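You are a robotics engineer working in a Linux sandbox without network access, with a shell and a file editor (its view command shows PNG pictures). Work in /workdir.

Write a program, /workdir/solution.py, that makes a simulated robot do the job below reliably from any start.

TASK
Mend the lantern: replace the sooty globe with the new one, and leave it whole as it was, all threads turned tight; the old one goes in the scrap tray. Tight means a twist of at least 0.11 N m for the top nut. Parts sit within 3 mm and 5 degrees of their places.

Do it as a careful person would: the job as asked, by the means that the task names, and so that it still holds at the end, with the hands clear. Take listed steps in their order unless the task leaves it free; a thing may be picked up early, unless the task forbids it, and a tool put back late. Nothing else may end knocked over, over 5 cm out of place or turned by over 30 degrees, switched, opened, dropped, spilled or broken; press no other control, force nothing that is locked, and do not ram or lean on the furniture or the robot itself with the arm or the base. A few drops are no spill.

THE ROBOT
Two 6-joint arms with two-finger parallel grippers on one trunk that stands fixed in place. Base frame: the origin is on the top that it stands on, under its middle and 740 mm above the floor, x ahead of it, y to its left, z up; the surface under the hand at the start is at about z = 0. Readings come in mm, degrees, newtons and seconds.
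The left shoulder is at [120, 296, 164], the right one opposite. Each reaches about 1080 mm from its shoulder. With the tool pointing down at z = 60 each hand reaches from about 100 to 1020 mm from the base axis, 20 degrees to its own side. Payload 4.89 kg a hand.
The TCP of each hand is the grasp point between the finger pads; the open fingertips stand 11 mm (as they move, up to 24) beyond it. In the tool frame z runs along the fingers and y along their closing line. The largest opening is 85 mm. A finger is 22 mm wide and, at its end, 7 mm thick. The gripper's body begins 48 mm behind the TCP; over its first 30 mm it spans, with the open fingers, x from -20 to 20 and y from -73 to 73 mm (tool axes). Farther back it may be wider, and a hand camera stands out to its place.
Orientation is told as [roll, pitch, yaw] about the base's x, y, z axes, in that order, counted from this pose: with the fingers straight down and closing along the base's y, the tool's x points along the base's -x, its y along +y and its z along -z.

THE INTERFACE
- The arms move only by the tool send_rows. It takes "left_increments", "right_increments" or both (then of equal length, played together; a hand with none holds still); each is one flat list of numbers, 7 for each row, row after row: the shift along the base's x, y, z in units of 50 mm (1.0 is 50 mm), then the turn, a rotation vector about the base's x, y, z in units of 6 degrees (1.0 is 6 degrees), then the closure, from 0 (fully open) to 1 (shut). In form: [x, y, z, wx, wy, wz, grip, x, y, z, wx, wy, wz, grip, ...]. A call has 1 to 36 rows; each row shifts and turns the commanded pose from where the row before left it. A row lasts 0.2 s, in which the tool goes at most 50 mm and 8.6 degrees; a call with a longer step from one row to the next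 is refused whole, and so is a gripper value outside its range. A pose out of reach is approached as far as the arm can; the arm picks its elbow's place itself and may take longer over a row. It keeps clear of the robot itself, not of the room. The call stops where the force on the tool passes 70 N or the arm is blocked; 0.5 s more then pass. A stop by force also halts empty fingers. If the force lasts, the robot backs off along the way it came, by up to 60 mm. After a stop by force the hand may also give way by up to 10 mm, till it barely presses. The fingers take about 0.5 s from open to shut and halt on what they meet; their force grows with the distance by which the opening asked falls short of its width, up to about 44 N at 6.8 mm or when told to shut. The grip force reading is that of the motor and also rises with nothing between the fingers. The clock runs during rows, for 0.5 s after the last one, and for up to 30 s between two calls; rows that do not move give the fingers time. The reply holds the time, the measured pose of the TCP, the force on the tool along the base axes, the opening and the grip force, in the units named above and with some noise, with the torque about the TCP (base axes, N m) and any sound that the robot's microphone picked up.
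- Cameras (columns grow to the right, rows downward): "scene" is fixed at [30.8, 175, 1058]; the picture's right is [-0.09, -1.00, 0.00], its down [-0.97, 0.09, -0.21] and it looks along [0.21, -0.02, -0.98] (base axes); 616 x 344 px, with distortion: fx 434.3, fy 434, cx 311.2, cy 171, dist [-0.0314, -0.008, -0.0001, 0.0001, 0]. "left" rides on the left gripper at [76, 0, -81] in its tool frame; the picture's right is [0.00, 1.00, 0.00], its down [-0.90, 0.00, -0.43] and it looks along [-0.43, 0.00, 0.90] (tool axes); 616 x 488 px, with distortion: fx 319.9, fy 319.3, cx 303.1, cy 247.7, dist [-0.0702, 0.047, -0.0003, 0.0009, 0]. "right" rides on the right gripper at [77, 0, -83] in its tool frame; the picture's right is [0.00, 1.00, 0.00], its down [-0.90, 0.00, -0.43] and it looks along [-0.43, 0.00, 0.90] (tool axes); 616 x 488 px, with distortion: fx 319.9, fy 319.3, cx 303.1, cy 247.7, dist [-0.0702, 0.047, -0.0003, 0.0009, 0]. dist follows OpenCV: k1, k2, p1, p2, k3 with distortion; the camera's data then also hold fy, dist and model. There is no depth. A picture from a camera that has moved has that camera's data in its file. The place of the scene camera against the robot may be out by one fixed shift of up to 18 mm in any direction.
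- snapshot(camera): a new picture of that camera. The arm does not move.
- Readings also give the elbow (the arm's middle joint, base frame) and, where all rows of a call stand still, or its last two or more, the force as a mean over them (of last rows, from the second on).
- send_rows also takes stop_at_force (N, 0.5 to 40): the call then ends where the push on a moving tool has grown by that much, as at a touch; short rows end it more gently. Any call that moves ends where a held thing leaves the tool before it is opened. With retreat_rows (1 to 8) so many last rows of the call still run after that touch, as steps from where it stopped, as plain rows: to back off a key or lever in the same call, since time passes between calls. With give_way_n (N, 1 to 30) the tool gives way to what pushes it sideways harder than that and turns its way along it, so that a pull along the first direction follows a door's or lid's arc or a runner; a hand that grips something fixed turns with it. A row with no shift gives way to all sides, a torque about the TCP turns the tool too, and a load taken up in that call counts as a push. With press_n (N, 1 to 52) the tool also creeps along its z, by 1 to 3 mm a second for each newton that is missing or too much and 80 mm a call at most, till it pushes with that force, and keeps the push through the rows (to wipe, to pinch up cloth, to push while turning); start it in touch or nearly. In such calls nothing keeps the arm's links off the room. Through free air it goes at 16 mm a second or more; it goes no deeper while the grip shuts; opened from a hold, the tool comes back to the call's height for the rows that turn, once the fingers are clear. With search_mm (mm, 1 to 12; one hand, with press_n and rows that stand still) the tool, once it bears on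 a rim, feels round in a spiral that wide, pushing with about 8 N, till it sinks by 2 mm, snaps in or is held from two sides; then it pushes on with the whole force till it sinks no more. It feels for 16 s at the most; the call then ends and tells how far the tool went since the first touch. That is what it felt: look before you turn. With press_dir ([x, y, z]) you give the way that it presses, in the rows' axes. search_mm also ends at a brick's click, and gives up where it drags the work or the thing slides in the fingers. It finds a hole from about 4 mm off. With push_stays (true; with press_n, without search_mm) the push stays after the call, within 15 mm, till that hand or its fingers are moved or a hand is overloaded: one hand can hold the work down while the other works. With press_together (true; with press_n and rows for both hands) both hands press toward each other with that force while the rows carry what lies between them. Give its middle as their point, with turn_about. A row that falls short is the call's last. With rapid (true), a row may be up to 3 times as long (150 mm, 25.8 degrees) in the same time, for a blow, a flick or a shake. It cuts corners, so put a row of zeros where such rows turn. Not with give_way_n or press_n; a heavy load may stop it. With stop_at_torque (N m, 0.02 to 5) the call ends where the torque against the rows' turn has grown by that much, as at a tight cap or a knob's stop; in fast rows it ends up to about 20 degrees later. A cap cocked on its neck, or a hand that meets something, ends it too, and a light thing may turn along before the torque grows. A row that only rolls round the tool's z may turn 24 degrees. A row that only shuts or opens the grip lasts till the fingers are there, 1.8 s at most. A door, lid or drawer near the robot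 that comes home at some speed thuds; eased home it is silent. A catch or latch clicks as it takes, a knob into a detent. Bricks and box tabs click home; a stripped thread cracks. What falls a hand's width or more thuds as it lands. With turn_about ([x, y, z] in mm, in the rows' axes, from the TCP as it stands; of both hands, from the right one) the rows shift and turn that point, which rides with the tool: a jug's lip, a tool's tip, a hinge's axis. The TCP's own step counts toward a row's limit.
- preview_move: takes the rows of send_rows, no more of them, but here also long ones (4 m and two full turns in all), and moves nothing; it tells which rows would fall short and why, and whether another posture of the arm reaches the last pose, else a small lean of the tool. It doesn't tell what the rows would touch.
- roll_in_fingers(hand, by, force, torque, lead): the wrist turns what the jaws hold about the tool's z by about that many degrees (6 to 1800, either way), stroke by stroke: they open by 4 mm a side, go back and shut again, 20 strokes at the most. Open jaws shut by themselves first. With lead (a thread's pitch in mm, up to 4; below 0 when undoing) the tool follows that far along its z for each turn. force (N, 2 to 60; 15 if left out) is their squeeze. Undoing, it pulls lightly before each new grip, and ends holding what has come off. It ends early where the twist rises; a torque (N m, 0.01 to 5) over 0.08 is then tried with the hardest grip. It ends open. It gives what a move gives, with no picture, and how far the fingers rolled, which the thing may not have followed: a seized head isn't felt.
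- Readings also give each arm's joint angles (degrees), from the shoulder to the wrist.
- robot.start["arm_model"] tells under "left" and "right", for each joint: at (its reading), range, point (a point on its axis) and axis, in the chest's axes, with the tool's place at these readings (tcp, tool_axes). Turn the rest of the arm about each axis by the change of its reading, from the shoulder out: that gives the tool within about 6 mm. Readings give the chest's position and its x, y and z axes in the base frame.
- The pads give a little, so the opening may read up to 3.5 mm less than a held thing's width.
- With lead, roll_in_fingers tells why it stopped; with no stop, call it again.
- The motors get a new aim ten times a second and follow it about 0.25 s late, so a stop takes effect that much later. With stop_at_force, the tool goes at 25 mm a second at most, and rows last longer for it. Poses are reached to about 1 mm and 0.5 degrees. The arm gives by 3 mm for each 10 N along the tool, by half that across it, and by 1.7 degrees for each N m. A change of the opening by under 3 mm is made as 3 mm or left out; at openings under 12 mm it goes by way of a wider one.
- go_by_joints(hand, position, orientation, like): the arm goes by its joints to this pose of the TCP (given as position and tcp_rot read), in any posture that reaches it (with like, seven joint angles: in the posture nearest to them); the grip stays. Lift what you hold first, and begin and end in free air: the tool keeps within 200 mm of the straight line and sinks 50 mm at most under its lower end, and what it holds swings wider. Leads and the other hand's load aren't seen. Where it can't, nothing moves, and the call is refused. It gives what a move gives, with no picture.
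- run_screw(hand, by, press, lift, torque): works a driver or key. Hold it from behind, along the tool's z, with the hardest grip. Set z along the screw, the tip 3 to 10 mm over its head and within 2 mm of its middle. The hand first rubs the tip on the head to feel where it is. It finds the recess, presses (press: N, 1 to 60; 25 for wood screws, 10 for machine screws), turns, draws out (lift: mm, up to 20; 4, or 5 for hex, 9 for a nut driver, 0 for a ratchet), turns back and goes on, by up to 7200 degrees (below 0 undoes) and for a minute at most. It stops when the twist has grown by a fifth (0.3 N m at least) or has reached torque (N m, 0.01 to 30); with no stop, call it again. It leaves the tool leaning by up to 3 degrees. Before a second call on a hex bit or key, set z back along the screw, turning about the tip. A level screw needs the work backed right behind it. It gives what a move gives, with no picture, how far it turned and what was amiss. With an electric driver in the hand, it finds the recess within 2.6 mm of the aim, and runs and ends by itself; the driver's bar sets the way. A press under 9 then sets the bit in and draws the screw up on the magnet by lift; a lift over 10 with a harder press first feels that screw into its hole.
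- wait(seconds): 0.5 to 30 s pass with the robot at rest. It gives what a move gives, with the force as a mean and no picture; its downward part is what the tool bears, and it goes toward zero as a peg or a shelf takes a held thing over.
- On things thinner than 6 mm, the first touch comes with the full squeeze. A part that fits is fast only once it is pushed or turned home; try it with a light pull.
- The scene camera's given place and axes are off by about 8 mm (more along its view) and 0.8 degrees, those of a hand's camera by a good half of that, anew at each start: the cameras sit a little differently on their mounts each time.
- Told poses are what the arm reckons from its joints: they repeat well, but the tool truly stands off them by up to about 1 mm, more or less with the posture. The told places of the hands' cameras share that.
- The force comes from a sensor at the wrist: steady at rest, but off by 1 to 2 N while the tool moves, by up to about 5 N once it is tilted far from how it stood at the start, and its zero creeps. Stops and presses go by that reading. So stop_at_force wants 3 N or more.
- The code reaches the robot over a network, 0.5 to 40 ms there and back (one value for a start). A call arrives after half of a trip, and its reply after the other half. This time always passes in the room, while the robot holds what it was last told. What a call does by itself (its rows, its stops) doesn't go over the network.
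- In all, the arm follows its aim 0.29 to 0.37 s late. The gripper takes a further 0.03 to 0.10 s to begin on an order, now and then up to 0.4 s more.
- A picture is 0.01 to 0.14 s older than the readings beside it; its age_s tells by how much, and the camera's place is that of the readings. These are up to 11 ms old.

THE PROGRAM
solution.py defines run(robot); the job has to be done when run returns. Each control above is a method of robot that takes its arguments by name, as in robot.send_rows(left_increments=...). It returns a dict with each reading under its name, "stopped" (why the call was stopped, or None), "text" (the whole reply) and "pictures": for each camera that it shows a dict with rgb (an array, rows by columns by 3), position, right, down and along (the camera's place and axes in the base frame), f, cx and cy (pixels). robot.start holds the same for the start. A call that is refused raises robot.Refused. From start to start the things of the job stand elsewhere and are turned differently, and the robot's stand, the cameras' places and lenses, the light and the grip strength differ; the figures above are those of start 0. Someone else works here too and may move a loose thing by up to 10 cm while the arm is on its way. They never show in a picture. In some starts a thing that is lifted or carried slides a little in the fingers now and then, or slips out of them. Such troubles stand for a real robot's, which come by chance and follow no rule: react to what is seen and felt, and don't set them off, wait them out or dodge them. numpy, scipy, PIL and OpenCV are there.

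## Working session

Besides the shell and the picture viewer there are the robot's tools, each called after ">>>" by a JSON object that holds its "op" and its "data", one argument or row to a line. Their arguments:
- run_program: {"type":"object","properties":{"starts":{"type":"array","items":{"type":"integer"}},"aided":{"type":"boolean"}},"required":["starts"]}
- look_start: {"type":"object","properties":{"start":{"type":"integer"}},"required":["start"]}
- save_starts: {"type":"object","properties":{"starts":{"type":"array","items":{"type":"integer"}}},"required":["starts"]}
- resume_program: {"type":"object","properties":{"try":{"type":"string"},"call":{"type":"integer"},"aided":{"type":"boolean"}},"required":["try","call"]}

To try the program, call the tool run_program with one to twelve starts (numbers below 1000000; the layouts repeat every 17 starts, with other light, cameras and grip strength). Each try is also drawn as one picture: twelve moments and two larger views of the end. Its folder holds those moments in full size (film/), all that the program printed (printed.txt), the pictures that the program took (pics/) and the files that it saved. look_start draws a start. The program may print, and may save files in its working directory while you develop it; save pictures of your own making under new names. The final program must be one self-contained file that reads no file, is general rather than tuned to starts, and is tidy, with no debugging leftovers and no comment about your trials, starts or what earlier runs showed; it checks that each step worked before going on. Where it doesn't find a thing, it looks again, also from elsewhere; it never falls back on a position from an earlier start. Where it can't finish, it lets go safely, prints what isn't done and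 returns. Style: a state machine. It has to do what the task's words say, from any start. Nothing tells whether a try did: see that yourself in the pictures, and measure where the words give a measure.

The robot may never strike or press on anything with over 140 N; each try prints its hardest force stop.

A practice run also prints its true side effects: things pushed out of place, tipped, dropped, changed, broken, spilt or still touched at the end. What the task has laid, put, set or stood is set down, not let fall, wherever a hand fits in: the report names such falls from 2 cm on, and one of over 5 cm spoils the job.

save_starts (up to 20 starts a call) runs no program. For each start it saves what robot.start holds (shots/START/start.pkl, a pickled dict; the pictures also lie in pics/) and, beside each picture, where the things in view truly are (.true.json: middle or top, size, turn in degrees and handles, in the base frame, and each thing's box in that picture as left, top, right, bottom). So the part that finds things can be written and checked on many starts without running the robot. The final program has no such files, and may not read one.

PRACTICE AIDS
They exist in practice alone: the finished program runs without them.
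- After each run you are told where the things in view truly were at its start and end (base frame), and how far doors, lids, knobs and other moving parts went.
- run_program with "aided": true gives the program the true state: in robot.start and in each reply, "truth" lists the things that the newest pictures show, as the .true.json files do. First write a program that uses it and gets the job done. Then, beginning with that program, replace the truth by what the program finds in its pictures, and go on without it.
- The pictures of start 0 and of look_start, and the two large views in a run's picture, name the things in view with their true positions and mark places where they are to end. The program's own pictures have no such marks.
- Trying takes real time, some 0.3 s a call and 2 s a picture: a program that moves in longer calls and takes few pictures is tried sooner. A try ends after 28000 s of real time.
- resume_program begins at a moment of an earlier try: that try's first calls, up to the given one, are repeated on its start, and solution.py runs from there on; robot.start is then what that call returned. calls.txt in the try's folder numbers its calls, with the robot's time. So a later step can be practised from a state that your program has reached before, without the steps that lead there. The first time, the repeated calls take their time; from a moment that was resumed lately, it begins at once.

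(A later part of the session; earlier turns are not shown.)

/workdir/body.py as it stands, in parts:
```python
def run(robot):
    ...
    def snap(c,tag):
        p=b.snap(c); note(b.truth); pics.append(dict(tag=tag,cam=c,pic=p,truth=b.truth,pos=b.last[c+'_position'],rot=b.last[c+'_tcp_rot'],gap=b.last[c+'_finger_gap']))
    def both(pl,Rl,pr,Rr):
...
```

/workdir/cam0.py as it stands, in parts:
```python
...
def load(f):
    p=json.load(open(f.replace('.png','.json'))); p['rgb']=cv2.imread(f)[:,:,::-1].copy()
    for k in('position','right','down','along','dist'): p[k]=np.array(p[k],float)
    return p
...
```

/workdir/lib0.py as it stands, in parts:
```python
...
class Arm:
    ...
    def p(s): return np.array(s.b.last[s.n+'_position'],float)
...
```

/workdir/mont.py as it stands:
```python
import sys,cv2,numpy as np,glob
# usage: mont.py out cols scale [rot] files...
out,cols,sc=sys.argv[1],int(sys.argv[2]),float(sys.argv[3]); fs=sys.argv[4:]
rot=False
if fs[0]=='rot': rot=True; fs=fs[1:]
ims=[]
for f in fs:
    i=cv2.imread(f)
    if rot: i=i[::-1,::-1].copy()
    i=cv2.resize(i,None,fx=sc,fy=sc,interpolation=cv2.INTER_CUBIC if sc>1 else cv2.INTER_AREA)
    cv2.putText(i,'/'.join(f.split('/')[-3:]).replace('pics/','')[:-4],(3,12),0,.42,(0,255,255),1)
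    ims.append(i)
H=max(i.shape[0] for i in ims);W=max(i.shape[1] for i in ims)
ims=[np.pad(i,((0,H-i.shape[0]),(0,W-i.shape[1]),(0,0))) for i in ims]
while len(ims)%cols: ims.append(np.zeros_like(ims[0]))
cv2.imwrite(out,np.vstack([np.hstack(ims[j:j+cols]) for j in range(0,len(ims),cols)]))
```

>>> {"op": "run_program", "data": {
  "starts": [7,4,15,2],
  "aided": true
}}

```text
start 7: the program ran to its end; ended at 27 s after 58 calls; force stops 0; side effects: none; picture: runs/012_start7/film.png
truly, at the start (base frame, mm): lantern tank middle [40.0, 153.0, 97.0], turned -113.0 degrees; new globe middle [251.0, 69.0, 35.0], turned -57.0 degrees; lantern hood middle [40.0, 153.0, 165.0], turned -113.0 degrees; top nut middle [40.0, 153.0, 194.0], turned -113.0 degrees; scrap tray top [375.0, 332.0, 4.0], turned -135.0 degrees; lantern leaflet middle [554.0, 64.0, 133.0], turned -127.0 degrees
truly, at the end (base frame, mm): lantern tank middle [40.0, 153.0, 97.0], turned -113.0 degrees; new globe middle [251.0, 69.0, 35.0], turned -57.0 degrees; lantern hood middle [40.0, 153.0, 165.0], turned -113.0 degrees; top nut middle [40.0, 153.0, 194.0], turned -113.0 degrees; scrap tray top [375.0, 332.0, 4.0], turned -135.0 degrees; lantern leaflet middle [554.0, 64.0, 133.0], turned -127.0 degrees; scrap tray middle [375.0, 332.0, 13.0], turned -135.0 degrees
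 reach', 'every row is in reach': '', 'truth': [{'name': 'lantern tank', 'centre': [40.0, 153.0, 97.0], 'size': [116.0, 116.0, 194.0], 'yaw': -113.0, 'tilt': 0, 'foot_top_z': [0.0, 194.0]}, {'name': 'new globe', 'centre': [251.0, 69.0, 35.0], 'size': [58.0, 58.0, 70.0], 'yaw': -57.0, 'tilt': 0, 'foot_top_z': [0.0, 70.0]}, {'name': 'lantern hood', 'centre': [40.0, 153.0, 165.0], 'size': [102.0, 102.0, 39.0], 'yaw': -113.0, 'tilt': 0, 'foot_top_z': [145.0, 184.0]}, {'name': 'top nut', 'centre': [40.0, 153.0, 194.0], 'size': [25.0, 25.0, 20.0], 'yaw': -113.0, 'tilt': 0, 'foot_top_z': [184.0, 204.0]}, {'name': 'sooty globe', 'centre': [40.0, 153.0, 119.0], 'size': [58.0, 58.0, 70.0], 'yaw': -113.0, 'tilt': 0, 'foot_top_z': [84.0, 154.0]}, {'name': 'scrap tray', 'top': [375.0, 332.0, 4.0], 'size': [140.0, 110.0], 'yaw': -135.0}, {'name': 'scrap tray', 'centre': [375.0, 332.0, 13.0], 'size': [150.0, 120.0, 25.0], 'yaw': -135.0, 'tilt': 0, 'foot_top_z': [0.0, 25.0]}], 'pictures': {}}
{'stopped': None, 'text': 'left hand would fall short: row 1, 2 (row 1: joint 6 at its end (1 is at the shoulder); short by 67.0 mm and 21.0 degrees; another posture of the arm reaches the last pose)', 'left hand would fall short': 'row 1, 2 (row 1: joint 6 at its end (1 is at the shoulder); short by 67.0 mm and 21.0 degrees; another posture of the arm reaches the last pose)', 'truth': [{'name': 'lantern tank', 'centre': [40.0, 153.0, 97.0], 'size': [116.0, 116.0, 194.0], 'yaw': -113.0, 'tilt': 0, 'foot_top_z': [0.0, 194.0]}, {'name': 'new globe', 'centre': [251.0, 69.0, 35.0], 'size': [58.0, 58.0, 70.0], 'yaw': -57.0, 'tilt': 0, 'foot_top_z': [0.0, 70.0]}, {'name': 'lantern hood', 'centre': [40.0, 153.0, 165.0], 'size': [102.0, 102.0, 39.0], 'yaw': -113.0, 'tilt': 0, 'foot_top_z': [145.0, 184.0]},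 {'name': 'top nut', 'centre': [40.0, 153.0, 194.0], 'size': [25.0, 25.0, 20.0], 'yaw': -113.0, 'tilt': 0, 'foot_top_z': [184.0, 204.0]}, {'name': 'sooty globe', 'centre': [40.0, 153.0, 119.0], 'size': [58.0, 58.0, 70.0], 'yaw': -113.0, 'tilt': 0, 'foot_top_z': [84.0, 154.0]}, {'name': 'scrap tray', 'top': [375.0, 332.0, 4.0], 'size': [140.0, 110.0], 'yaw': -135.0}, {'name': 'scrap tray', 'centre': [375.0, 332.0, 13.0], 'size': [150.0, 120.0, 25.0], 'yaw': -135.0, 'tilt': 0, 'foot_top_z': [0.0, 25.0]}], 'pictures': {}}
left [ 40. 153. 245.] ['left hand out of reach, approached as far as the arm can: row 3 (row 3: joint 6 at its end (1 is at the shoulder); short by 1.0 mm and 8.0 degrees)']

start 4: the program ran to its end; ended at 28 s after 58 calls; force stops 0; side effects: none; picture: runs/012_start4/film.png
truly, at the start (base frame, mm): lantern tank middle [223.0, 199.0, 97.0], turned -165.0 degrees; new globe middle [141.0, 48.0, 35.0], turned 125.0 degrees; lantern hood middle [223.0, 199.0, 165.0], turned -165.0 degrees; top nut middle [223.0, 199.0, 194.0], turned -165.0 degrees; sooty globe middle [223.0, 199.0, 119.0], turned -165.0 degrees; scrap tray top [445.0, 403.0, 4.0], turned -135.0 degrees; lantern leaflet middle [623.0, 162.0, 133.0], turned -117.0 degrees
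truly, at the end (base frame, mm): lantern tank middle [223.0, 199.0, 97.0], turned -165.0 degrees; new globe middle [144.0, 49.0, 35.0], turned 125.0 degrees; lantern hood middle [223.0, 199.0, 165.0], turned -165.0 degrees; top nut middle [223.0, 199.0, 194.0], turned -165.0 degrees; sooty globe middle [223.0, 199.0, 119.0], turned -165.0 degrees; scrap tray top [445.0, 403.0, 4.0], turned -135.0 degrees; scrap tray middle [445.0, 403.0, 13.0], turned -135.0 degrees
 'every row is in reach': '', 'truth': [{'name': 'lantern tank', 'centre': [223.0, 199.0, 97.0], 'size': [116.0, 116.0, 194.0], 'yaw': -165.0, 'tilt': 0, 'foot_top_z': [0.0, 194.0]}, {'name': 'new globe', 'centre': [141.0, 48.0, 35.0], 'size': [58.0, 58.0, 70.0], 'yaw': 125.0, 'tilt': 0, 'foot_top_z': [0.0, 70.0]}, {'name': 'lantern hood', 'centre': [223.0, 199.0, 165.0], 'size': [102.0, 102.0, 39.0], 'yaw': -165.0, 'tilt': 0, 'foot_top_z': [145.0, 184.0]}, {'name': 'top nut', 'centre': [223.0, 199.0, 194.0], 'size': [25.0, 25.0, 20.0], 'yaw': -165.0, 'tilt': 0, 'foot_top_z': [184.0, 204.0]}, {'name': 'sooty globe', 'centre': [223.0, 199.0, 119.0], 'size': [58.0, 58.0, 70.0], 'yaw': -165.0, 'tilt': 0, 'foot_top_z': [84.0, 154.0]}, {'name': 'scrap tray', 'top': [445.0, 403.0, 4.0], 'size': [140.0, 110.0], 'yaw': -135.0}, {'name': 'scrap tray', 'centre': [445.0, 403.0, 13.0], 'size': [150.0, 120.0, 25.0], 'yaw': -135.0, 'tilt': 0, 'foot_top_z': [0.0, 25.0]}], 'pictures': {}}
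{'stopped': None, 'text': 'left hand would fall short: row 1, 2 (row 1: joint 6 at its end (1 is at the shoulder); short by 67.0 mm and 21.0 degrees; another posture of the arm reaches the last pose)', 'left hand would fall short': 'row 1, 2 (row 1: joint 6 at its end (1 is at the shoulder); short by 67.0 mm and 21.0 degrees; another posture of the arm reaches the last pose)', 'truth': [{'name': 'lantern tank', 'centre': [223.0, 199.0, 97.0], 'size': [116.0, 116.0, 194.0], 'yaw': -165.0, 'tilt': 0, 'foot_top_z': [0.0, 194.0]}, {'name': 'new globe', 'centre': [141.0, 48.0, 35.0], 'size': [58.0, 58.0, 70.0], 'yaw': 125.0, 'tilt': 0, 'foot_top_z': [0.0, 70.0]}, {'name': 'lantern hood', 'centre': [223.0, 199.0, 165.0], 'size': [102.0, 102.0, 39.0], 'yaw': -165.0, 'tilt': 0, 'foot_top_z': [145.0, 184.0]}, {'name': 'top nut', 'centre': [223.0, 199.0, 194.0], 'size': [25.0, 25.0, 20.0], 'yaw': -165.0, 'tilt': 0, 'foot_top_z': [184.0, 204.0]}, {'name': 'sooty globe', 'centre': [223.0, 199.0, 119.0], 'size': [58.0, 58.0, 70.0], 'yaw': -165.0, 'tilt': 0, 'foot_top_z': [84.0, 154.0]}, {'name': 'scrap tray', 'top': [445.0, 403.0, 4.0], 'size': [140.0, 110.0], 'yaw': -135.0}, {'name': 'scrap tray', 'centre': [445.0, 403.0, 13.0], 'size': [150.0, 120.0, 25.0], 'yaw': -135.0, 'tilt': 0, 'foot_top_z': [0.0, 25.0]}], 'pictures': {}}
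left [223. 199. 245.] ['left hand out of reach, approached as far as the arm can: row 3 (row 3: joint 6 at its end (1 is at the shoulder); short by 1.0 mm and 8.0 degrees)']

start 15: the program ran to its end; ended at 27 s after 58 calls; force stops 0; side effects: none; picture: runs/012_start15/film.png
truly, at the start (base frame, mm): lantern tank middle [193.0, 47.0, 97.0], turned -146.0 degrees; new globe middle [73.0, -87.0, 35.0], turned 46.0 degrees; lantern hood middle [193.0, 47.0, 165.0], turned -146.0 degrees; top nut middle [193.0, 47.0, 194.0], turned -146.0 degrees; scrap tray top [304.0, 262.0, 4.0], turned -135.0 degrees; lantern leaflet middle [547.0, 22.0, 133.0], turned -152.0 degrees
truly, at the end (base frame, mm): lantern tank middle [193.0, 47.0, 97.0], turned -146.0 degrees; new globe middle [73.0, -87.0, 35.0], turned 46.0 degrees; lantern hood middle [193.0, 47.0, 165.0], turned -146.0 degrees; top nut middle [193.0, 47.0, 194.0], turned -146.0 degrees; sooty globe middle [193.0, 47.0, 119.0], turned -146.0 degrees; scrap tray top [304.0, 262.0, 4.0], turned -135.0 degrees; scrap tray middle [304.0, 262.0, 13.0], turned -135.0 degrees
in reach', 'every row is in reach': '', 'truth': [{'name': 'lantern tank', 'centre': [193.0, 47.0, 97.0], 'size': [116.0, 116.0, 194.0], 'yaw': -146.0, 'tilt': 0, 'foot_top_z': [0.0, 194.0]}, {'name': 'new globe', 'centre': [73.0, -87.0, 35.0], 'size': [58.0, 58.0, 70.0], 'yaw': 46.0, 'tilt': 0, 'foot_top_z': [0.0, 70.0]}, {'name': 'lantern hood', 'centre': [193.0, 47.0, 165.0], 'size': [102.0, 102.0, 39.0], 'yaw': -146.0, 'tilt': 0, 'foot_top_z': [145.0, 184.0]}, {'name': 'top nut', 'centre': [193.0, 47.0, 194.0], 'size': [25.0, 25.0, 20.0], 'yaw': -146.0, 'tilt': 0, 'foot_top_z': [184.0, 204.0]}, {'name':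 'sooty globe', 'centre': [193.0, 47.0, 119.0], 'size': [58.0, 58.0, 70.0], 'yaw': -146.0, 'tilt': 0, 'foot_top_z': [84.0, 154.0]}, {'name': 'scrap tray', 'top': [304.0, 262.0, 4.0], 'size': [140.0, 110.0], 'yaw': -135.0}, {'name': 'scrap tray', 'centre': [304.0, 262.0, 13.0], 'size': [150.0, 120.0, 25.0], 'yaw': -135.0, 'tilt': 0, 'foot_top_z': [0.0, 25.0]}], 'pictures': {}}
{'stopped': None, 'text': 'left hand would fall short: row 1, 2 (row 1: joint 6 at its end (1 is at the shoulder); short by 52.0 mm and 17.0 degrees; another posture of the arm reaches the last pose)', 'left hand would fall short': 'row 1, 2 (row 1: joint 6 at its end (1 is at the shoulder); short by 52.0 mm and 17.0 degrees; another posture of the arm reaches the last pose)', 'truth': [{'name': 'lantern tank', 'centre': [193.0, 47.0, 97.0], 'size': [116.0, 116.0, 194.0], 'yaw': -146.0, 'tilt': 0, 'foot_top_z': [0.0, 194.0]}, {'name': 'new globe', 'centre': [73.0, -87.0, 35.0], 'size': [58.0, 58.0, 70.0], 'yaw': 46.0, 'tilt': 0, 'foot_top_z': [0.0, 70.0]}, {'name': 'lantern hood', 'centre': [193.0, 47.0, 165.0], 'size': [102.0, 102.0, 39.0], 'yaw': -146.0, 'tilt': 0, 'foot_top_z': [145.0, 184.0]}, {'name': 'top nut', 'centre': [193.0, 47.0, 194.0], 'size': [25.0, 25.0, 20.0], 'yaw': -146.0, 'tilt': 0, 'foot_top_z': [184.0, 204.0]}, {'name': 'sooty globe', 'centre': [193.0, 47.0, 119.0], 'size': [58.0, 58.0, 70.0], 'yaw': -146.0, 'tilt': 0, 'foot_top_z': [84.0, 154.0]}, {'name': 'scrap tray', 'top': [304.0, 262.0, 4.0], 'size': [140.0, 110.0], 'yaw': -135.0}, {'name': 'scrap tray', 'centre': [304.0, 262.0, 13.0], 'size': [150.0, 120.0, 25.0], 'yaw': -135.0, 'tilt': 0, 'foot_top_z': [0.0, 25.0]}], 'pictures': {}}
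left [193.  47. 245.] ['left hand out of reach, approached as far as the arm can: row 2 (row 2: joint 6 at its end (1 is at the shoulder); short by 1.0 mm and 8.0 degrees)']

start 2: the program ran to its end; ended at 28 s after 58 calls; force stops 0; side effects: none; picture: runs/012_start2/film.png
truly, at the start (base frame, mm): lantern tank middle [299.0, -58.0, 97.0], turned -126.0 degrees; new globe middle [228.0, -249.0, 35.0], turned 33.0 degrees; lantern hood middle [299.0, -58.0, 165.0], turned -126.0 degrees; top nut middle [299.0, -58.0, 194.0], turned -126.0 degrees; sooty globe middle [299.0, -58.0, 119.0], turned -126.0 degrees; scrap tray top [230.0, 200.0, 4.0], turned -90.0 degrees; lantern leaflet middle [629.0, 155.0, 133.0], turned -89.0 degrees
truly, at the end (base frame, mm): lantern tank middle [299.0, -58.0, 97.0], turned -126.0 degrees; new globe middle [228.0, -249.0, 35.0], turned 33.0 degrees; lantern hood middle [299.0, -58.0, 165.0], turned -126.0 degrees; top nut middle [299.0, -58.0, 194.0], turned -126.0 degrees; sooty globe middle [299.0, -58.0, 119.0], turned -126.0 degrees; scrap tray top [230.0, 200.0, 4.0], turned -90.0 degrees
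{'stopped': None, 'text': 'every row is in reach', 'every row is in reach': '', 'truth': [{'name': 'lantern tank', 'centre': [299.0, -58.0, 97.0], 'size': [116.0, 116.0, 194.0], 'yaw': -126.0, 'tilt': 0, 'foot_top_z': [0.0, 194.0]}, {'name': 'new globe', 'centre': [228.0, -249.0, 35.0], 'size': [58.0, 58.0, 70.0], 'yaw': 33.0, 'tilt': 0, 'foot_top_z': [0.0, 70.0]}, {'name': 'lantern hood', 'centre': [299.0, -58.0, 165.0], 'size': [102.0, 102.0, 39.0], 'yaw': -126.0, 'tilt': 0, 'foot_top_z': [145.0, 184.0]}, {'name': 'top nut', 'centre': [299.0, -58.0, 194.0], 'size': [25.0, 25.0, 20.0], 'yaw': -126.0, 'tilt': 0, 'foot_top_z': [184.0, 204.0]}, {'name': 'sooty globe', 'centre': [299.0, -58.0, 119.0], 'size': [58.0, 58.0, 70.0], 'yaw': -126.0, 'tilt': 0, 'foot_top_z': [84.0, 154.0]}, {'name': 'scrap tray', 'top': [230.0, 200.0, 4.0], 'size': [140.0, 110.0], 'yaw': -90.0}], 'pictures': {}}
{'stopped': None, 'text': 'left hand would fall short: row 1, 2 (row 1: joint 6 at its end (1 is at the shoulder); short by 59.0 mm and 18.0 degrees; another posture of the arm reaches the last pose)', 'left hand would fall short': 'row 1, 2 (row 1: joint 6 at its end (1 is at the shoulder); short by 59.0 mm and 18.0 degrees; another posture of the arm reaches the last pose)', 'truth': [{'name': 'lantern tank', 'centre': [299.0, -58.0, 97.0], 'size': [116.0, 116.0, 194.0], 'yaw': -126.0, 'tilt': 0, 'foot_top_z': [0.0, 194.0]}, {'name': 'new globe', 'centre': [228.0, -249.0, 35.0], 'size': [58.0, 58.0, 70.0], 'yaw': 33.0, 'tilt': 0, 'foot_top_z': [0.0, 70.0]}, {'name': 'lantern hood', 'centre': [299.0, -58.0, 165.0], 'size': [102.0, 102.0, 39.0], 'yaw': -126.0, 'tilt': 0, 'foot_top_z': [145.0, 184.0]}, {'name': 'top nut', 'centre': [299.0, -58.0, 194.0], 'size': [25.0, 25.0, 20.0], 'yaw': -126.0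, 'tilt': 0, 'foot_top_z': [184.0, 204.0]}, {'name': 'sooty globe', 'centre': [299.0, -58.0, 119.0], 'size': [58.0, 58.0, 70.0], 'yaw': -126.0, 'tilt': 0, 'foot_top_z': [84.0, 154.0]}, {'name': 'scrap tray', 'top': [230.0, 200.0, 4.0], 'size': [140.0, 110.0], 'yaw': -90.0}], 'pictures': {}}
left [299. -58. 245.] ['left hand out of reach, approached as far as the arm can: row 1 (row 1: joint 6 at its end (1 is at the shoulder); short by 1.0 mm and 7.0 degrees)']
```

```bash
cd /workdir; ls runs
```

```text
002_start0
003_start0
004_start0
005_start0
006_start0
007_start0
008_start0
009_start0
010_start0
011_start0
012_start15
012_start2
012_start4
012_start7
```

```bash
cd /workdir && python3 - <<'E'
import pickle,re
for s in (7,4,15,2):
    tab=pickle.load(open(f'runs/012_start{s}/tab.pkl','rb'))
    for k,v in tab.items():
        def c(t):
            if 'every row' in t: return 'ok'
            return 'J6' if 'joint 6' in t else ('body' if 'body' in t else t[30:90])
        print(s,k,[c(t) for t in v.values()])
d=pickle.load(open('runs/012_start4/data.pkl','rb'))
print([(p['tag'],[t['centre'] for t in p['truth'] if t['name']=='new globe']) for p in d])
E
python3 mont.py pics/m.png 5 0.55 rot $(for s in 7 15; do ls runs/012_start$s/pics/*.png | tail -n 10; done)
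```

```text
7 ('left', 'lan') ['ok', 'ok', 'ok', 'ok', 'ok', 'ok', 'J6']
7 ('left', 'glo') ['ok', 'ok', 'ok', 'ok', 'ok', 'ok', 'J6']
7 ('left', 'tray') ['ok', 'ok', 'ok', 'ok', 'ok', 'ok', 'ok']
7 ('right', 'lan') ['J6', 'ow 1, 2 (row 1: the arm would meet the other arm; short by 8', 'ow 1, 2 (row 1: the arm would meet the other arm; short by 8', 'ow 1, 2 (row 1: the arm would meet the other arm; short by 4', 'ow 1, 2 (row 1: the arm would meet the other arm; short by 4', 'ow 1, 2 (row 1: the arm would meet the other arm; short by 5', 'ow 1, 2 (row 1: the arm would meet the other arm; short by 5']
7 ('right', 'glo') ['J6', 'ok', 'ok', 'ok', 'ok', 'ok', 'ok']
4 ('left', 'lan') ['ok', 'ok', 'ok', 'ok', 'ok', 'ok', 'ok']
4 ('left', 'glo') ['ok', 'ok', 'ok', 'ok', 'ok', 'ok', 'J6']
4 ('left', 'tray') ['ok', 'ok', 'ok', 'ok', 'ok', 'ok', 'ok']
4 ('right', 'lan') ['J6', 'ow 2 (row 2: the arm would meet the other arm; short by 36.0', 'ow 2 (row 2: the arm would meet the other arm; short by 19.0', 'ok', 'ow 2 (row 2: the arm would meet the other arm; short by 49.0', 'ok', 'ok']
4 ('right', 'glo') ['J6', 'ok', 'ok', 'ok', 'ok', 'ok', 'ok']
15 ('left', 'lan') ['ok', 'ok', 'ok', 'ok', 'ok', 'ok', 'J6']
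15 ('left', 'glo') ['w 1, 2 (row 1: the arm would meet the other arm; short by 20', 'w 1, 2 (row 1: the arm would meet the other arm; short by 12', 'w 1, 2 (row 1: the arm would meet the other arm; short by 32', 'w 1, 2 (row 1: the arm would meet the other arm; short by 29', 'w 1, 2 (row 1: the arm would meet the other arm; short by 65', 'w 1, 2 (row 1: the arm would meet the other arm; short by 23', 'J6']
15 ('left', 'tray') ['ok', 'ok', 'ok', 'ok', 'ok', 'ok', 'ok']
15 ('right', 'lan') ['J6', 'ok', 'ok', 'ok', 'ok', 'ok', 'ok']
15 ('right', 'glo') ['J6', 'ok', 'ok', 'ok', 'ok', 'ok', 'ok']
2 ('left', 'lan') ['ok', 'ok', 'ok', 'ok', 'ok', 'ok', 'J6']
2 ('left', 'glo') ['w 2 (row 2: the arm would meet the other arm; short by 105.0', 'w 2 (row 2: the arm would meet the other arm; short by 188.0', 'w 2 (row 2: the arm would meet the other arm; short by 191.0', 'w 2 (row 2: the arm would meet the other arm; short by 133.0', 'w 2 (row 2: the arm would meet the other arm; short by 116.0', 'w 2 (row 2: the arm would meet the other arm; short by 193.0', 'J6']
2 ('left', 'tray') ['ok', 'ok', 'ok', 'ok', 'ok', 'ok', 'ok']
2 ('right', 'lan') ['J6', 'ok', 'ok', 'ok', 'ok', 'ok', 'ok']
2 ('right', 'glo') ['ok', 'ok', 'ok', 'ok', 'ok', 'ok', 'ok']
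[('s1', [[141.0, 48.0, 35.0]]), ('s2', [[141.0, 48.0, 35.0]]), ('s3', [[141.0, 48.0, 35.0]]), ('s4', [[141.0, 48.0, 35.0]]), ('c1', [[141.0, 48.0, 35.0]]), ('c2', [[141.0, 48.0, 35.0]]), ('c3', [[141.0, 48.0, 35.0]]), ('c4', [[141.0, 48.0, 35.0]]), ('g1', [[141.0, 48.0, 35.0]]), ('g2', [[144.0, 49.0, 35.0]])]
```

View /workdir/pics/m.png

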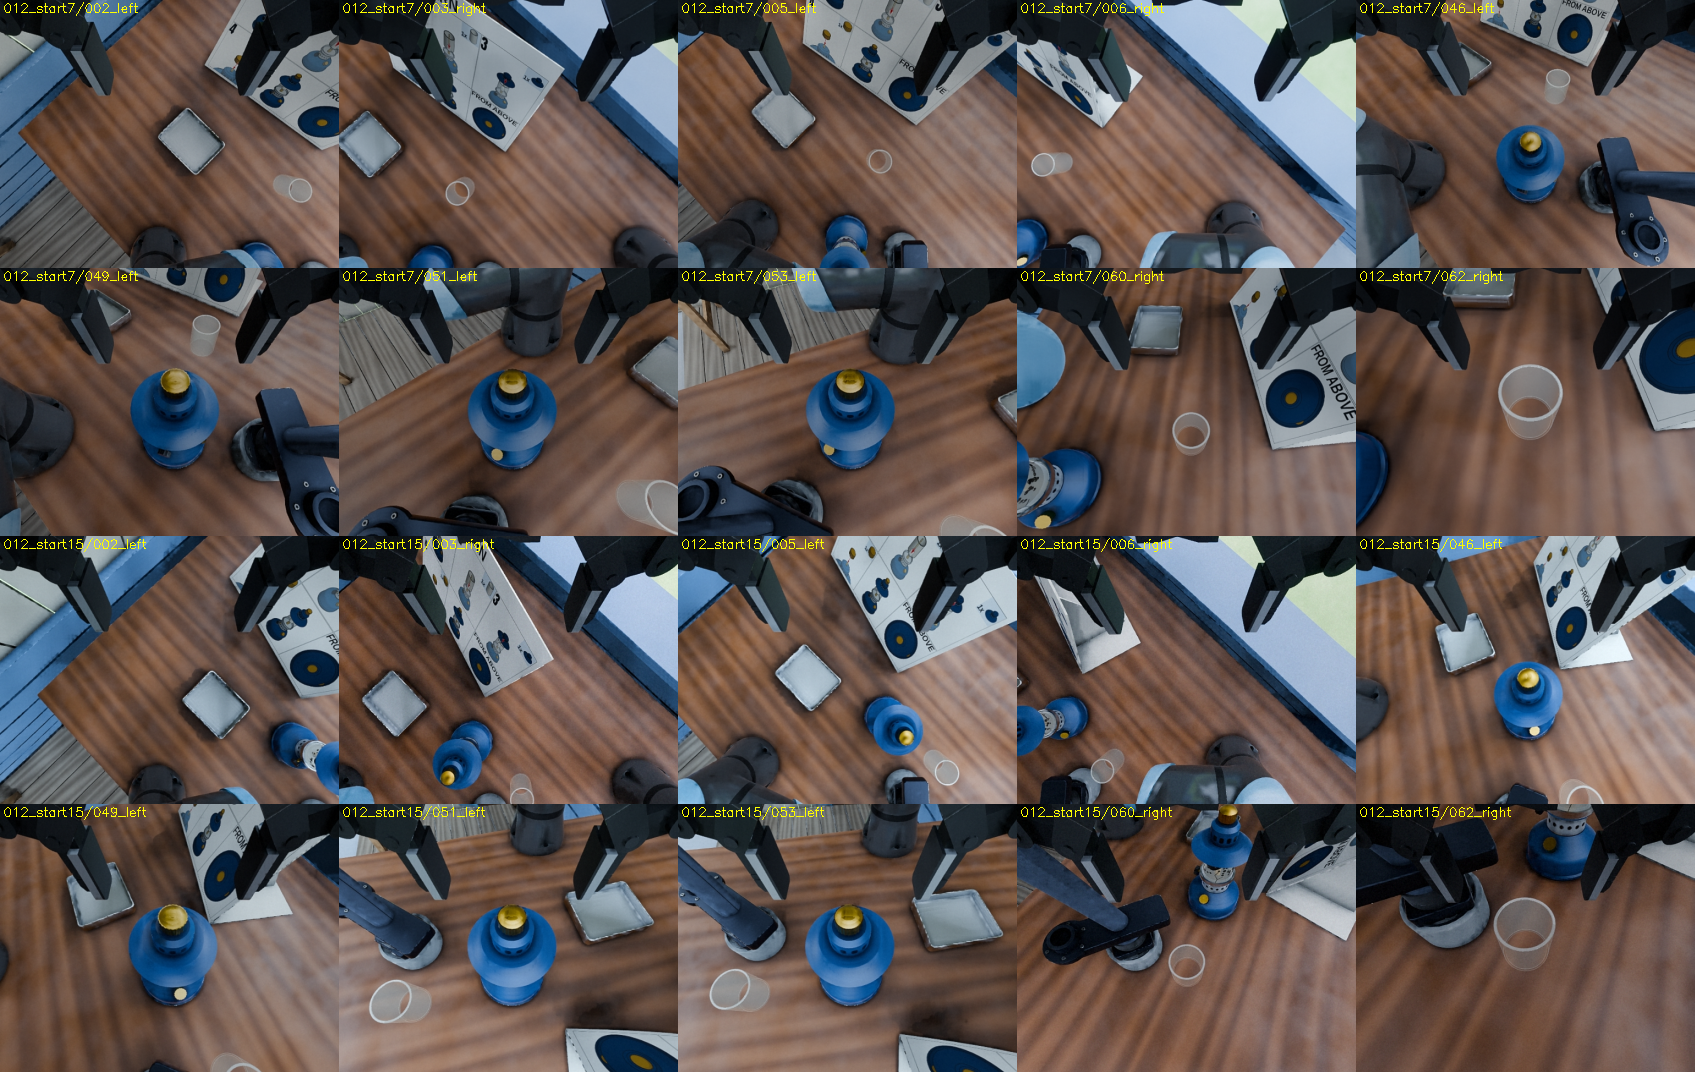

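```bash
mkdir -p /workdir/src && cd /workdir && cat > src/10_head.py <<'E'
"""Mend the lantern: swap the sooty globe for the new one and put everything back tight.

The hand cameras find the parts by fitting their turned outlines to the pictures.  A state
machine takes the lantern apart and builds it up again, checking each step by sight and by feel.
Lengths are in mm, angles in degrees, forces in N, twists in N m; places are in the base frame.
"""
from dataclasses import dataclass, field

import cv2
import numpy as np
from scipy.spatial.transform import Rotation

UP = np.array([0.0, 0.0, 1.0])
TOOL_DOWN = np.diag([-1.0, 1.0, -1.0])


def turn(vector):
    """The matrix of a rotation vector in degrees."""
    return Rotation.from_rotvec(np.asarray(vector, float), degrees=True).as_matrix()


def turn_vector(matrix):
    return Rotation.from_matrix(matrix).as_rotvec(degrees=True)


def heading(angle):
    return np.array([np.cos(np.radians(angle)), np.sin(np.radians(angle)), 0.0])


def at_height(place, z):
    return np.array([place[0], place[1], z], float)


def apart(a, b):
    """The level distance between two places."""
    return float(np.hypot(a[0] - b[0], a[1] - b[1]))


def unit(v):
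    return v / np.maximum(np.linalg.norm(v, axis=-1, keepdims=True), 1e-9)


def swing(a, b):
    """The least rotation that takes direction a to direction b, as a vector in degrees."""
    normal = np.cross(a, b)
    return unit(normal) * np.degrees(np.arctan2(np.linalg.norm(normal), np.dot(a, b)))


E
cat > src/20_shapes.py <<'E'
# ---------------------------------------------------------------------------------------------
# The shapes of the things

@dataclass
class Shape:
    """A turned part with its foot at the origin and its axis along z."""
    profile: list                                # (radius, height), from the foot up
    rings: list = field(default_factory=list)    # (radius, height, kind of edge)
    walls: list = field(default_factory=list)    # (radius, from height, to height, kind of edge)

    def __post_init__(self):
        discs = [self.profile[0]]
        for a, b in zip(self.profile, self.profile[1:]):
            discs.extend(np.linspace(a, b, int(abs(b[1] - a[1]) // 3) + 2)[1:])
        self.discs = np.array(discs, float)
        self.radius, self.height = self.discs.max(axis=0)


TANK = Shape(
    profile=[(58, 0), (58, 4), (55, 7), (55, 31), (52, 37), (27, 55), (27, 77), (33, 81), (33, 90),
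             (5, 90.1), (5, 97), (11, 107), (11, 124), (3, 136), (3, 192), (2, 194)],
    rings=[(58, 0, "blue"), (58, 4, "blue"), (55, 31, "blue"), (52, 37, "blue"),
           (33, 90, "unblue"), (33, 81, "unblue")],
    walls=[(55, 8, 30, "blue"), (3, 185, 192, "gold")])
GLOBE = Shape(
    profile=[(29, 0), (29, 70)],
    rings=[(27.85, 70, "rim"), (29, 0, "glass")],
    walls=[(29, 5, 55, "glass")])
SOOTY_GLOBE = Shape(profile=GLOBE.profile, rings=[(27.85, 70, "rim")])
HOOD = Shape(
    profile=[(51, 0), (51, 1), (33, 13), (20.5, 14), (20.5, 34), (16.3, 39)],
    rings=[(51, 0.5, "blue"), (16.3, 39, "crease"), (3.5, 39, "hole")])
NUT = Shape(
    profile=[(7.5, 0), (7.5, 3), (12.4, 3.1), (12.4, 15), (9, 18.5), (4, 20)],
    rings=[(12.4, 15, "gold"), (12.4, 3.1, "gold")],
    walls=[(12.4, 4, 14, "gold")])
RIM_WIDTH = 2.3
TRAY_SIZE = np.array([150.0, 120.0, 25.0])
TRAY_FLOOR = 4.0


E
cat > src/30_vision.py <<'E'
# ---------------------------------------------------------------------------------------------
# Pictures

def fingertip(gap):
    """How far the fingertips stand beyond the TCP at this opening."""
    return float(np.interp(gap, [0, 25, 41, 58, 70, 85], [24.4, 24.3, 22.7, 19.6, 16.4, 11.0]))


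class View:
    """A picture with its camera's place, which `mount` (shift and turn in its own axes) corrects."""

    def __init__(self, picture, mount, tool=None):
        self.picture, self.mount, self.tool = picture, mount, tool
        axes = np.array([picture["right"], picture["down"], picture["along"]], float).T
        self.axes = Rotation.from_matrix(axes).as_matrix()
        self.rgb = cv2.GaussianBlur(np.asarray(picture["rgb"], np.float32), (0, 0), 0.6)
        self.clear = self._beside_fingers()
        self.rgb *= self._white_balance()

    def camera(self, mount=None):
        mount = self.mount if mount is None else mount
        return self.picture["position"] + self.axes @ mount[:3], self.axes @ turn(mount[3:])

    def project(self, points, mount=None):
        eye, axes = self.camera(mount)
        local = (points - eye) @ axes
        depth = np.maximum(local[..., 2], 1e-3)
        x, y = np.clip(local[..., 0] / depth, -2, 2), np.clip(local[..., 1] / depth, -2, 2)
        p = self.picture
        k1, k2, p1, p2, k3 = p.get("dist", (0, 0, 0, 0, 0))
        r2 = x * x + y * y
        gain = 1 + r2 * (k1 + r2 * (k2 + r2 * k3))
        column = p["f"] * (x * gain + 2 * p1 * x * y + p2 * (r2 + 2 * x * x)) + p["cx"]
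        row = p.get("fy", p["f"]) * (y * gain + p1 * (r2 + 2 * y * y) + 2 * p2 * x * y) + p["cy"]
        return np.stack([column, row], axis=-1)

    def sample(self, image, pixels):
        pixels = pixels.astype(np.float32)
        return cv2.remap(image, pixels[..., 0], pixels[..., 1], cv2.INTER_LINEAR)

    def _beside_fingers(self):
        """1 where the picture shows the room, 0 on the hand's own fingers and at its border."""
        clear = np.zeros(self.rgb.shape[:2], np.uint8)
        clear[3:-3, 3:-3] = 1
        if self.tool is not None:
            position, axes, gap = self.tool
            tip, inner = fingertip(gap) + 1, gap / 2 - 0.5
            boxes = [((-12, 12), (inner, inner + 9), (tip - 40, tip)),
                     ((-12, 12), (inner + 2, inner + 20), (tip - 55, tip - 17)),
                     ((-21, 21), (inner + 2, inner + 42), (-60, tip - 42)),
                     ((-40, 21), (0, 76), (-60, -46))]
            for xs, ys, zs in boxes:
                for side in (-1, 1):
                    corners = np.array([(x, side * y, z) for x in xs for y in ys for z in zs])
                    pixels = self.project(position + corners @ axes.T).round().astype(np.int32)
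                    cv2.fillConvexPoly(clear, cv2.convexHull(pixels), 0)
        return clear.astype(np.float32)

    def _white_balance(self):
        """Gains that give the wooden top the same colour under any light."""
        pixels = self.rgb[self.clear > 0][::7]
        red, green, blue = pixels.T
        wood = pixels[(red > 1.18 * green) & (red > 1.25 * blue) & (blue > 0.5 * green) & (red > 40)]
        if len(wood) < 500:
            return np.ones(3, np.float32)
        return (WOOD_COLOUR / np.median(wood, axis=0)).astype(np.float32)


WOOD_COLOUR = np.array([140.0, 96.0, 78.0])


def blueness(rgb):
    return (rgb[..., 2] - rgb[..., 0]) / (rgb[..., 2] + rgb[..., 0] + 12)


def goldness(rgb):
    return (rgb[..., 1] - rgb[..., 2]) / (rgb[..., 1] + rgb[..., 2] + 16)


def woodness(rgb):
    red, green, blue = rgb[..., 0], rgb[..., 1], rgb[..., 2]
    return (red > 1.17 * green) & (red > 1.28 * blue) & (goldness(rgb) < 0.25) & (red > 35)


# ---------------------------------------------------------------------------------------------
# Fitting outlines

@dataclass
class Body:
    """Shapes stacked on one axis, each at its height over the body's foot."""
    stack: list
    foot: np.ndarray
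    axis: np.ndarray = field(default_factory=UP.copy)
    support: float = 0.0

    def frame(self):
        return turn(swing(UP, self.axis))

    def moved(self, change):
        """The body shifted by change[:3] and leaned by change[3:5] about its foot."""
        lean = self.frame() @ [change[3], change[4], 0.0]
        return Body(self.stack, self.foot + change[:3], turn(lean) @ self.axis)

    def lean(self):
        return float(np.linalg.norm(swing(UP, self.axis)))

    def blocks(self, eye, points, stack=None, beyond=False):
        """Which sight lines meet the body before their point (or also beyond it)."""
        stack = self.stack if stack is None else stack
        if not stack:
            return np.zeros(len(points), bool)
        discs = np.vstack([shape.discs + [0, z] for shape, z in stack])
        start = (eye - self.foot) @ self.frame()
        way = (points - eye) @ self.frame()
        climb = np.where(np.abs(way[:, 2:]) < 1e-6, 1e-6, way[:, 2:])
        share = (discs[:, 1] - start[2]) / climb
        inside = np.hypot(start[0] + share * way[:, :1], start[1] + share * way[:, 1:2]) < discs[:, 0]
        return (inside & (share > 0) & (beyond | (share < 0.995))).any(axis=1)


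def outline(body, view, hidden_by=()):
    """The body's edges that the view should show: (kind, points in its axes, pixels, normals, scale)."""
    eye, frame = view.camera()[0], body.frame()
    local_eye = (eye - body.foot) @ frame
    edges = []
    for shape, z in body.stack:
        curves = []
        for radius, height, kind in shape.rings:
            angles = np.linspace(0, 2 * np.pi, int(20 + 1.4 * radius), endpoint=False)
            out = np.stack([np.cos(angles), np.sin(angles), 0 * angles], axis=1)
            curves.append((kind, radius * out + (z + height) * UP, out, np.cross(UP, out)))
        for radius, low, high, kind in shape.walls:
            distance = np.hypot(*local_eye[:2])
            if distance > radius + 15:
                bearing = np.degrees(np.arctan2(local_eye[1], local_eye[0]))
                spread = np.degrees(np.arccos(radius / distance))
                out = np.repeat([heading(bearing - spread), heading(bearing + spread)], 8, axis=0)
                heights = z + np.tile(np.linspace(low, high, 8), 2)
                curves.append((kind, radius * out + heights[:, None] * UP, out, np.tile(UP, (16, 1))))
        for kind, local, out, along in curves:
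            points, out, along = body.foot + local @ frame.T, out @ frame.T, along @ frame.T
            sight = unit(points - eye)
            across = unit(np.cross(along, sight))
            across *= np.sign((across * out).sum(axis=1, keepdims=True))
            pixels = view.project(points)
            tangents = unit(view.project(points + along) - pixels)
            normals = np.stack([tangents[:, 1], -tangents[:, 0]], axis=1)
            scale = ((view.project(points + out) - pixels) * normals).sum(axis=1)
            normals *= np.sign(scale)[:, None]
            beside = points + 0.35 * across
            others = [part for part in body.stack if part[0] is not shape]
            hidden = body.blocks(eye, beside, others)
            if kind in ("blue", "gold", "glass"):
                hidden |= body.blocks(eye, beside, [(shape, z)], beyond=True)
            elif kind == "unblue":
                collar = Shape([p for p in shape.profile if p[1] > 60])
                hidden |= body.blocks(eye, beside, [(collar, z)], beyond=True)
            for other in hidden_by:
                hidden |= other.blocks(eye, points + 2 * across) | other.blocks(eye, points - 2 * across)
            hidden |= view.sample(view.clear, pixels[None])[0] < 1
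            if not hidden.all():
                keep = ~hidden
                edges.append((kind, local[keep], pixels[keep], normals[keep], np.abs(scale[keep])))
    return edges


def find_edges(view, kind, pixels, normals, scale, span):
    """The offset along each normal, within span pixels, of an edge of this kind; NaN for none."""
    offsets = np.arange(-span - 1, span + 1.01, 0.5)
    tangents = np.stack([-normals[:, 1], normals[:, 0]], axis=1)

    def colours(shift):
        line = pixels[:, None] + (offsets + np.reshape(shift, (-1, 1)))[..., None] * normals[:, None]
        return sum(view.sample(view.rgb, line + side * tangents[:, None]) for side in (-1, 0, 1)) / 3

    if kind == "rim":
        half = np.maximum(RIM_WIDTH * scale / 2, 1.0)
        rise = (colours(-half + 0.7) - colours(-half - 0.7))[..., 1:].mean(axis=-1)
        fall = (colours(half - 0.7) - colours(half + 0.7))[..., 1:].mean(axis=-1)
        strength = np.sqrt(np.maximum(rise, 0) * np.maximum(fall, 0))
    else:
        drop, inner, outer = colours(-0.7) - colours(0.7), colours(-2.0), colours(2.0)
        if kind == "blue":
            strength = (drop[..., 2] - drop[..., 0]) * ((blueness(inner) > 0.1) & (blueness(outer) < 0.1))
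        elif kind == "unblue":
            strength = (drop[..., 0] - drop[..., 2]) * ((blueness(inner) < 0.2) & (blueness(outer) > 0.25))
        elif kind == "gold":
            contrast = (goldness(inner) > 0.2) & (goldness(outer) < np.minimum(0.22, goldness(inner) - 0.1))
            strength = np.linalg.norm(drop, axis=-1) * contrast
        elif kind == "glass":
            strength = drop[..., 2] * (blueness(inner) > blueness(outer) + 0.03)
        elif kind == "hole":
            strength = -drop[..., 2] * (inner[..., 2] < 0.5 * outer[..., 2])
        else:
            strength = np.linalg.norm(drop, axis=-1) * ((blueness(inner) > 0.1) & (blueness(outer) > 0.1))
    weight = np.exp(-0.5 * (offsets / (1.2 * span)) ** 2)
    best = 1 + (strength * weight)[:, 1:-1].argmax(axis=1)
    before, peak, after = (strength[np.arange(len(best)), best + i] for i in (-1, 0, 1))
    fine = np.clip(0.5 * (before - after) / np.minimum(before - 2 * peak + after, -1e-6), -1, 1)
    return np.where(peak > 3.0, offsets[best] + 0.5 * fine, np.nan)


ON_TABLE = np.array([30.0, 30.0, 0.0, 0.0, 0.0])
MOUNT_DOUBT = np.array([4.0, 4.0, 4.0, 0.5, 0.5, 0.5])


def fit(body, views, doubt=ON_TABLE, spans=(9, 5, 3, 2), hidden_by=(), calibrate=False):
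    """The body moved to where its outline lies on the views' edges, with the share that does.

    doubt tells how far its foot (x, y, z) and lean may be off.  With calibrate, the mount that
    the views share is corrected as well.
    """
    doubt = np.concatenate([doubt, MOUNT_DOUBT if calibrate else np.zeros(6)])
    free = np.flatnonzero(doubt)
    change = np.zeros(11)
    change[5:] = views[0].mount if calibrate else 0
    misses, expected = np.zeros(0), 0
    for span in spans:
        matches, expected = [], 0
        for view in views:
            for kind, local, pixels, normals, scale in outline(body.moved(change), view, hidden_by):
                offsets = find_edges(view, kind, pixels, normals, scale, span)
                ok = np.isfinite(offsets)
                expected += len(ok)
                matches.append((view, local[ok], pixels[ok] + offsets[ok, None] * normals[ok], normals[ok]))
        if sum(len(match[1]) for match in matches) < 8:
            return Body(body.stack, body.foot, body.axis, 0.0)

        def residuals(x):
            frame = body.frame() @ turn([x[3], x[4], 0.0])
            mount = x[5:] if calibrate else None
            return np.concatenate([
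                ((view.project(body.foot + x[:3] + local @ frame.T, mount) - found) * normals).sum(axis=1)
                for view, local, found, normals in matches])

        misses = residuals(change)
        slopes = np.stack([(residuals(change + 0.01 * np.eye(11)[i]) - misses) / 0.01 for i in free], axis=1)
        step = np.zeros(len(free))
        for width in (span, span / 2, span / 3, span / 4, span / 4):
            weights = 1 / (1 + ((misses + slopes @ step) / width) ** 2)
            normal = slopes.T @ (slopes * weights[:, None]) + np.diag(doubt[free] ** -2.0)
            step = -np.linalg.solve(normal, slopes.T @ (misses * weights) + change[free] / doubt[free] ** 2)
        change[free] += step
        misses = misses + slopes @ step
        if calibrate:
            views[0].mount[:] = change[5:]
    found = body.moved(change)
    found.support = float((np.abs(misses) < 1.0).sum() / max(expected, 20))
    return found


E
cat > dev.py <<'E'
import glob,pickle,json,numpy as np,cv2
for f in sorted(glob.glob('/workdir/src/[1-4]*.py')): exec(compile(open(f).read(),f,'exec'))
def rpy(r,p,y): return Rotation.from_euler('xyz',[r,p,y],degrees=True).as_matrix()@TOOL_DOWN
def mkview(d,mount): return View(d['pic'],mount,(np.array(d['pos']),rpy(*d['rot']),d['gap']))
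def tru(d,name):
    t=[t for t in d['truth'] or [] if t['name']==name and 'centre' in t]
    return np.array(t[0]['centre']) if t else None
COL=dict(blue=(0,255,255),unblue=(255,0,255),gold=(0,0,255),glass=(0,255,0),rim=(0,255,0),hole=(255,255,255),crease=(255,255,0))
def draw(view,bodies,size=420,hidden_by=(),pad=20):
    es=[e for b in bodies for e in outline(b,view,hidden_by)]
    if not es: return np.zeros((size,size,3),np.uint8)
    px=np.vstack([e[2] for e in es]); c=(px.min(0)+px.max(0))/2; w=(px.max(0)-px.min(0)).max()/2+pad; s=size/(2*w)
    M=np.array([[-s,0,size/2+s*c[0]],[0,-s,size/2+s*c[1]]])
    im=cv2.warpAffine(np.clip(view.rgb*(0.6+0.4*view.clear[...,None]),0,255).astype(np.uint8)[:,:,::-1],M,(size,size),flags=cv2.INTER_CUBIC)
    for kind,loc,p,n,sc in es:
        o=find_edges(view,kind,p,n,sc,2)
        for q,oo in zip(p,o):
            q=M@[q[0],q[1],1]; good=np.isfinite(oo) and abs(oo)<1
            cv2.circle(im,(int(q[0]*16),int(q[1]*16)),16 if good else 32,COL[kind] if good else (0,0,0),-1 if good else 1,cv2.LINE_AA,4)
    return im
def grid(ims,cols,out='/workdir/pics/m.png'):
    ims=list(ims)
    while len(ims)%cols: ims.append(np.zeros_like(ims[0]))
    cv2.imwrite(out,np.vstack([np.hstack(ims[j:j+cols]) for j in range(0,len(ims),cols)]))
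WHOLE=[(TANK,0),(SOOTY_GLOBE,84),(HOOD,145),(NUT,184)]
np.set_printoptions(precision=2,suppress=True,linewidth=200)
E
cat > t1.py <<'E'
from dev import *
import time
ims=[]
for s in (7,4,15,2):
    D={d['tag']:d for d in pickle.load(open(f'runs/012_start{s}/data.pkl','rb'))}
    m=np.zeros(6); vs=[mkview(D[t],m) for t in('c1','c2','c3','c4')]
    c=at_height(tru(D['c1'],'lantern tank'),0)
    t=time.time(); b=fit(Body(WHOLE,c+[3,-2,0]),vs,spans=(14,9,5,3,2,2),calibrate=True)
    print(s,b.foot-c,b.support,m,time.time()-t,[fit(b,[v],spans=(2,2)).foot-b.foot for v in vs])
    m2=np.zeros(6); gs=[mkview(D[t],m2) for t in('g1','g2')]
    g=at_height(tru(D['g2'],'new globe'),0)
    gb=fit(Body([(GLOBE,0)],g),gs[1:],doubt=np.array([30,30,3,1,1.]),spans=(14,9,5,3,2)); print('   globe',gb.foot-g,gb.support,gb.lean())
    ims+=[draw(vs[0],[b]),draw(vs[1],[b]),draw(vs[2],[b]),draw(gs[1],[gb])]
grid(ims[:12],4)
E
python3 t1.py
```

```text
7 [-1.61 -0.77  0.  ] 0.7607076350093109 [ 1.45 -4.89 -5.52 -0.52  0.22  0.08] 0.40819406509399414 [array([ 0.21, -0.1 ,  0.  ]), array([-0.2 ,  0.12,  0.  ]), array([0.11, 0.03, 0.  ]), array([-0.09, -0.02,  0.  ])]
   globe [ 1.18 -3.47 -2.36] 1.0 0.5648513068827109
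4 [-0.91 -1.67  0.  ] 0.7434701492537313 [ 0.35 -4.21 -2.95 -0.28  0.25  0.06] 0.3638908863067627 [array([0.18, 0.04, 0.  ]), array([-0.14, -0.01,  0.  ]), array([0.05, 0.04, 0.  ]), array([-0.04, -0.05,  0.  ])]
   globe [ -2.09   4.6  -10.79] 0.98 0.9544975758776428
15 [ 1.65 -1.02  0.  ] 0.7689429373246024 [-0.02 -5.26 -4.3  -0.86  0.37  0.06] 0.35633373260498047 [array([0.15, 0.25, 0.  ]), array([-0.1 , -0.08,  0.  ]), array([ 0.1 , -0.05,  0.  ]), array([-0.13,  0.05,  0.  ])]
   globe [-0.99  6.95 -5.23] 0.99 0.4629564968466067
2 [-0.37  1.48  0.  ] 0.7851851851851852 [  2.86  -1.63 -12.89  -0.83   0.17   0.03] 0.3967890739440918 [array([0.3 , 0.04, 0.  ]), array([-0.18, -0.02,  0.  ]), array([0.02, 0.04, 0.  ]), array([-0.02, -0.03,  0.  ])]
   globe [-1.28  1.95  7.27] 0.98 0.8745459978355205
```

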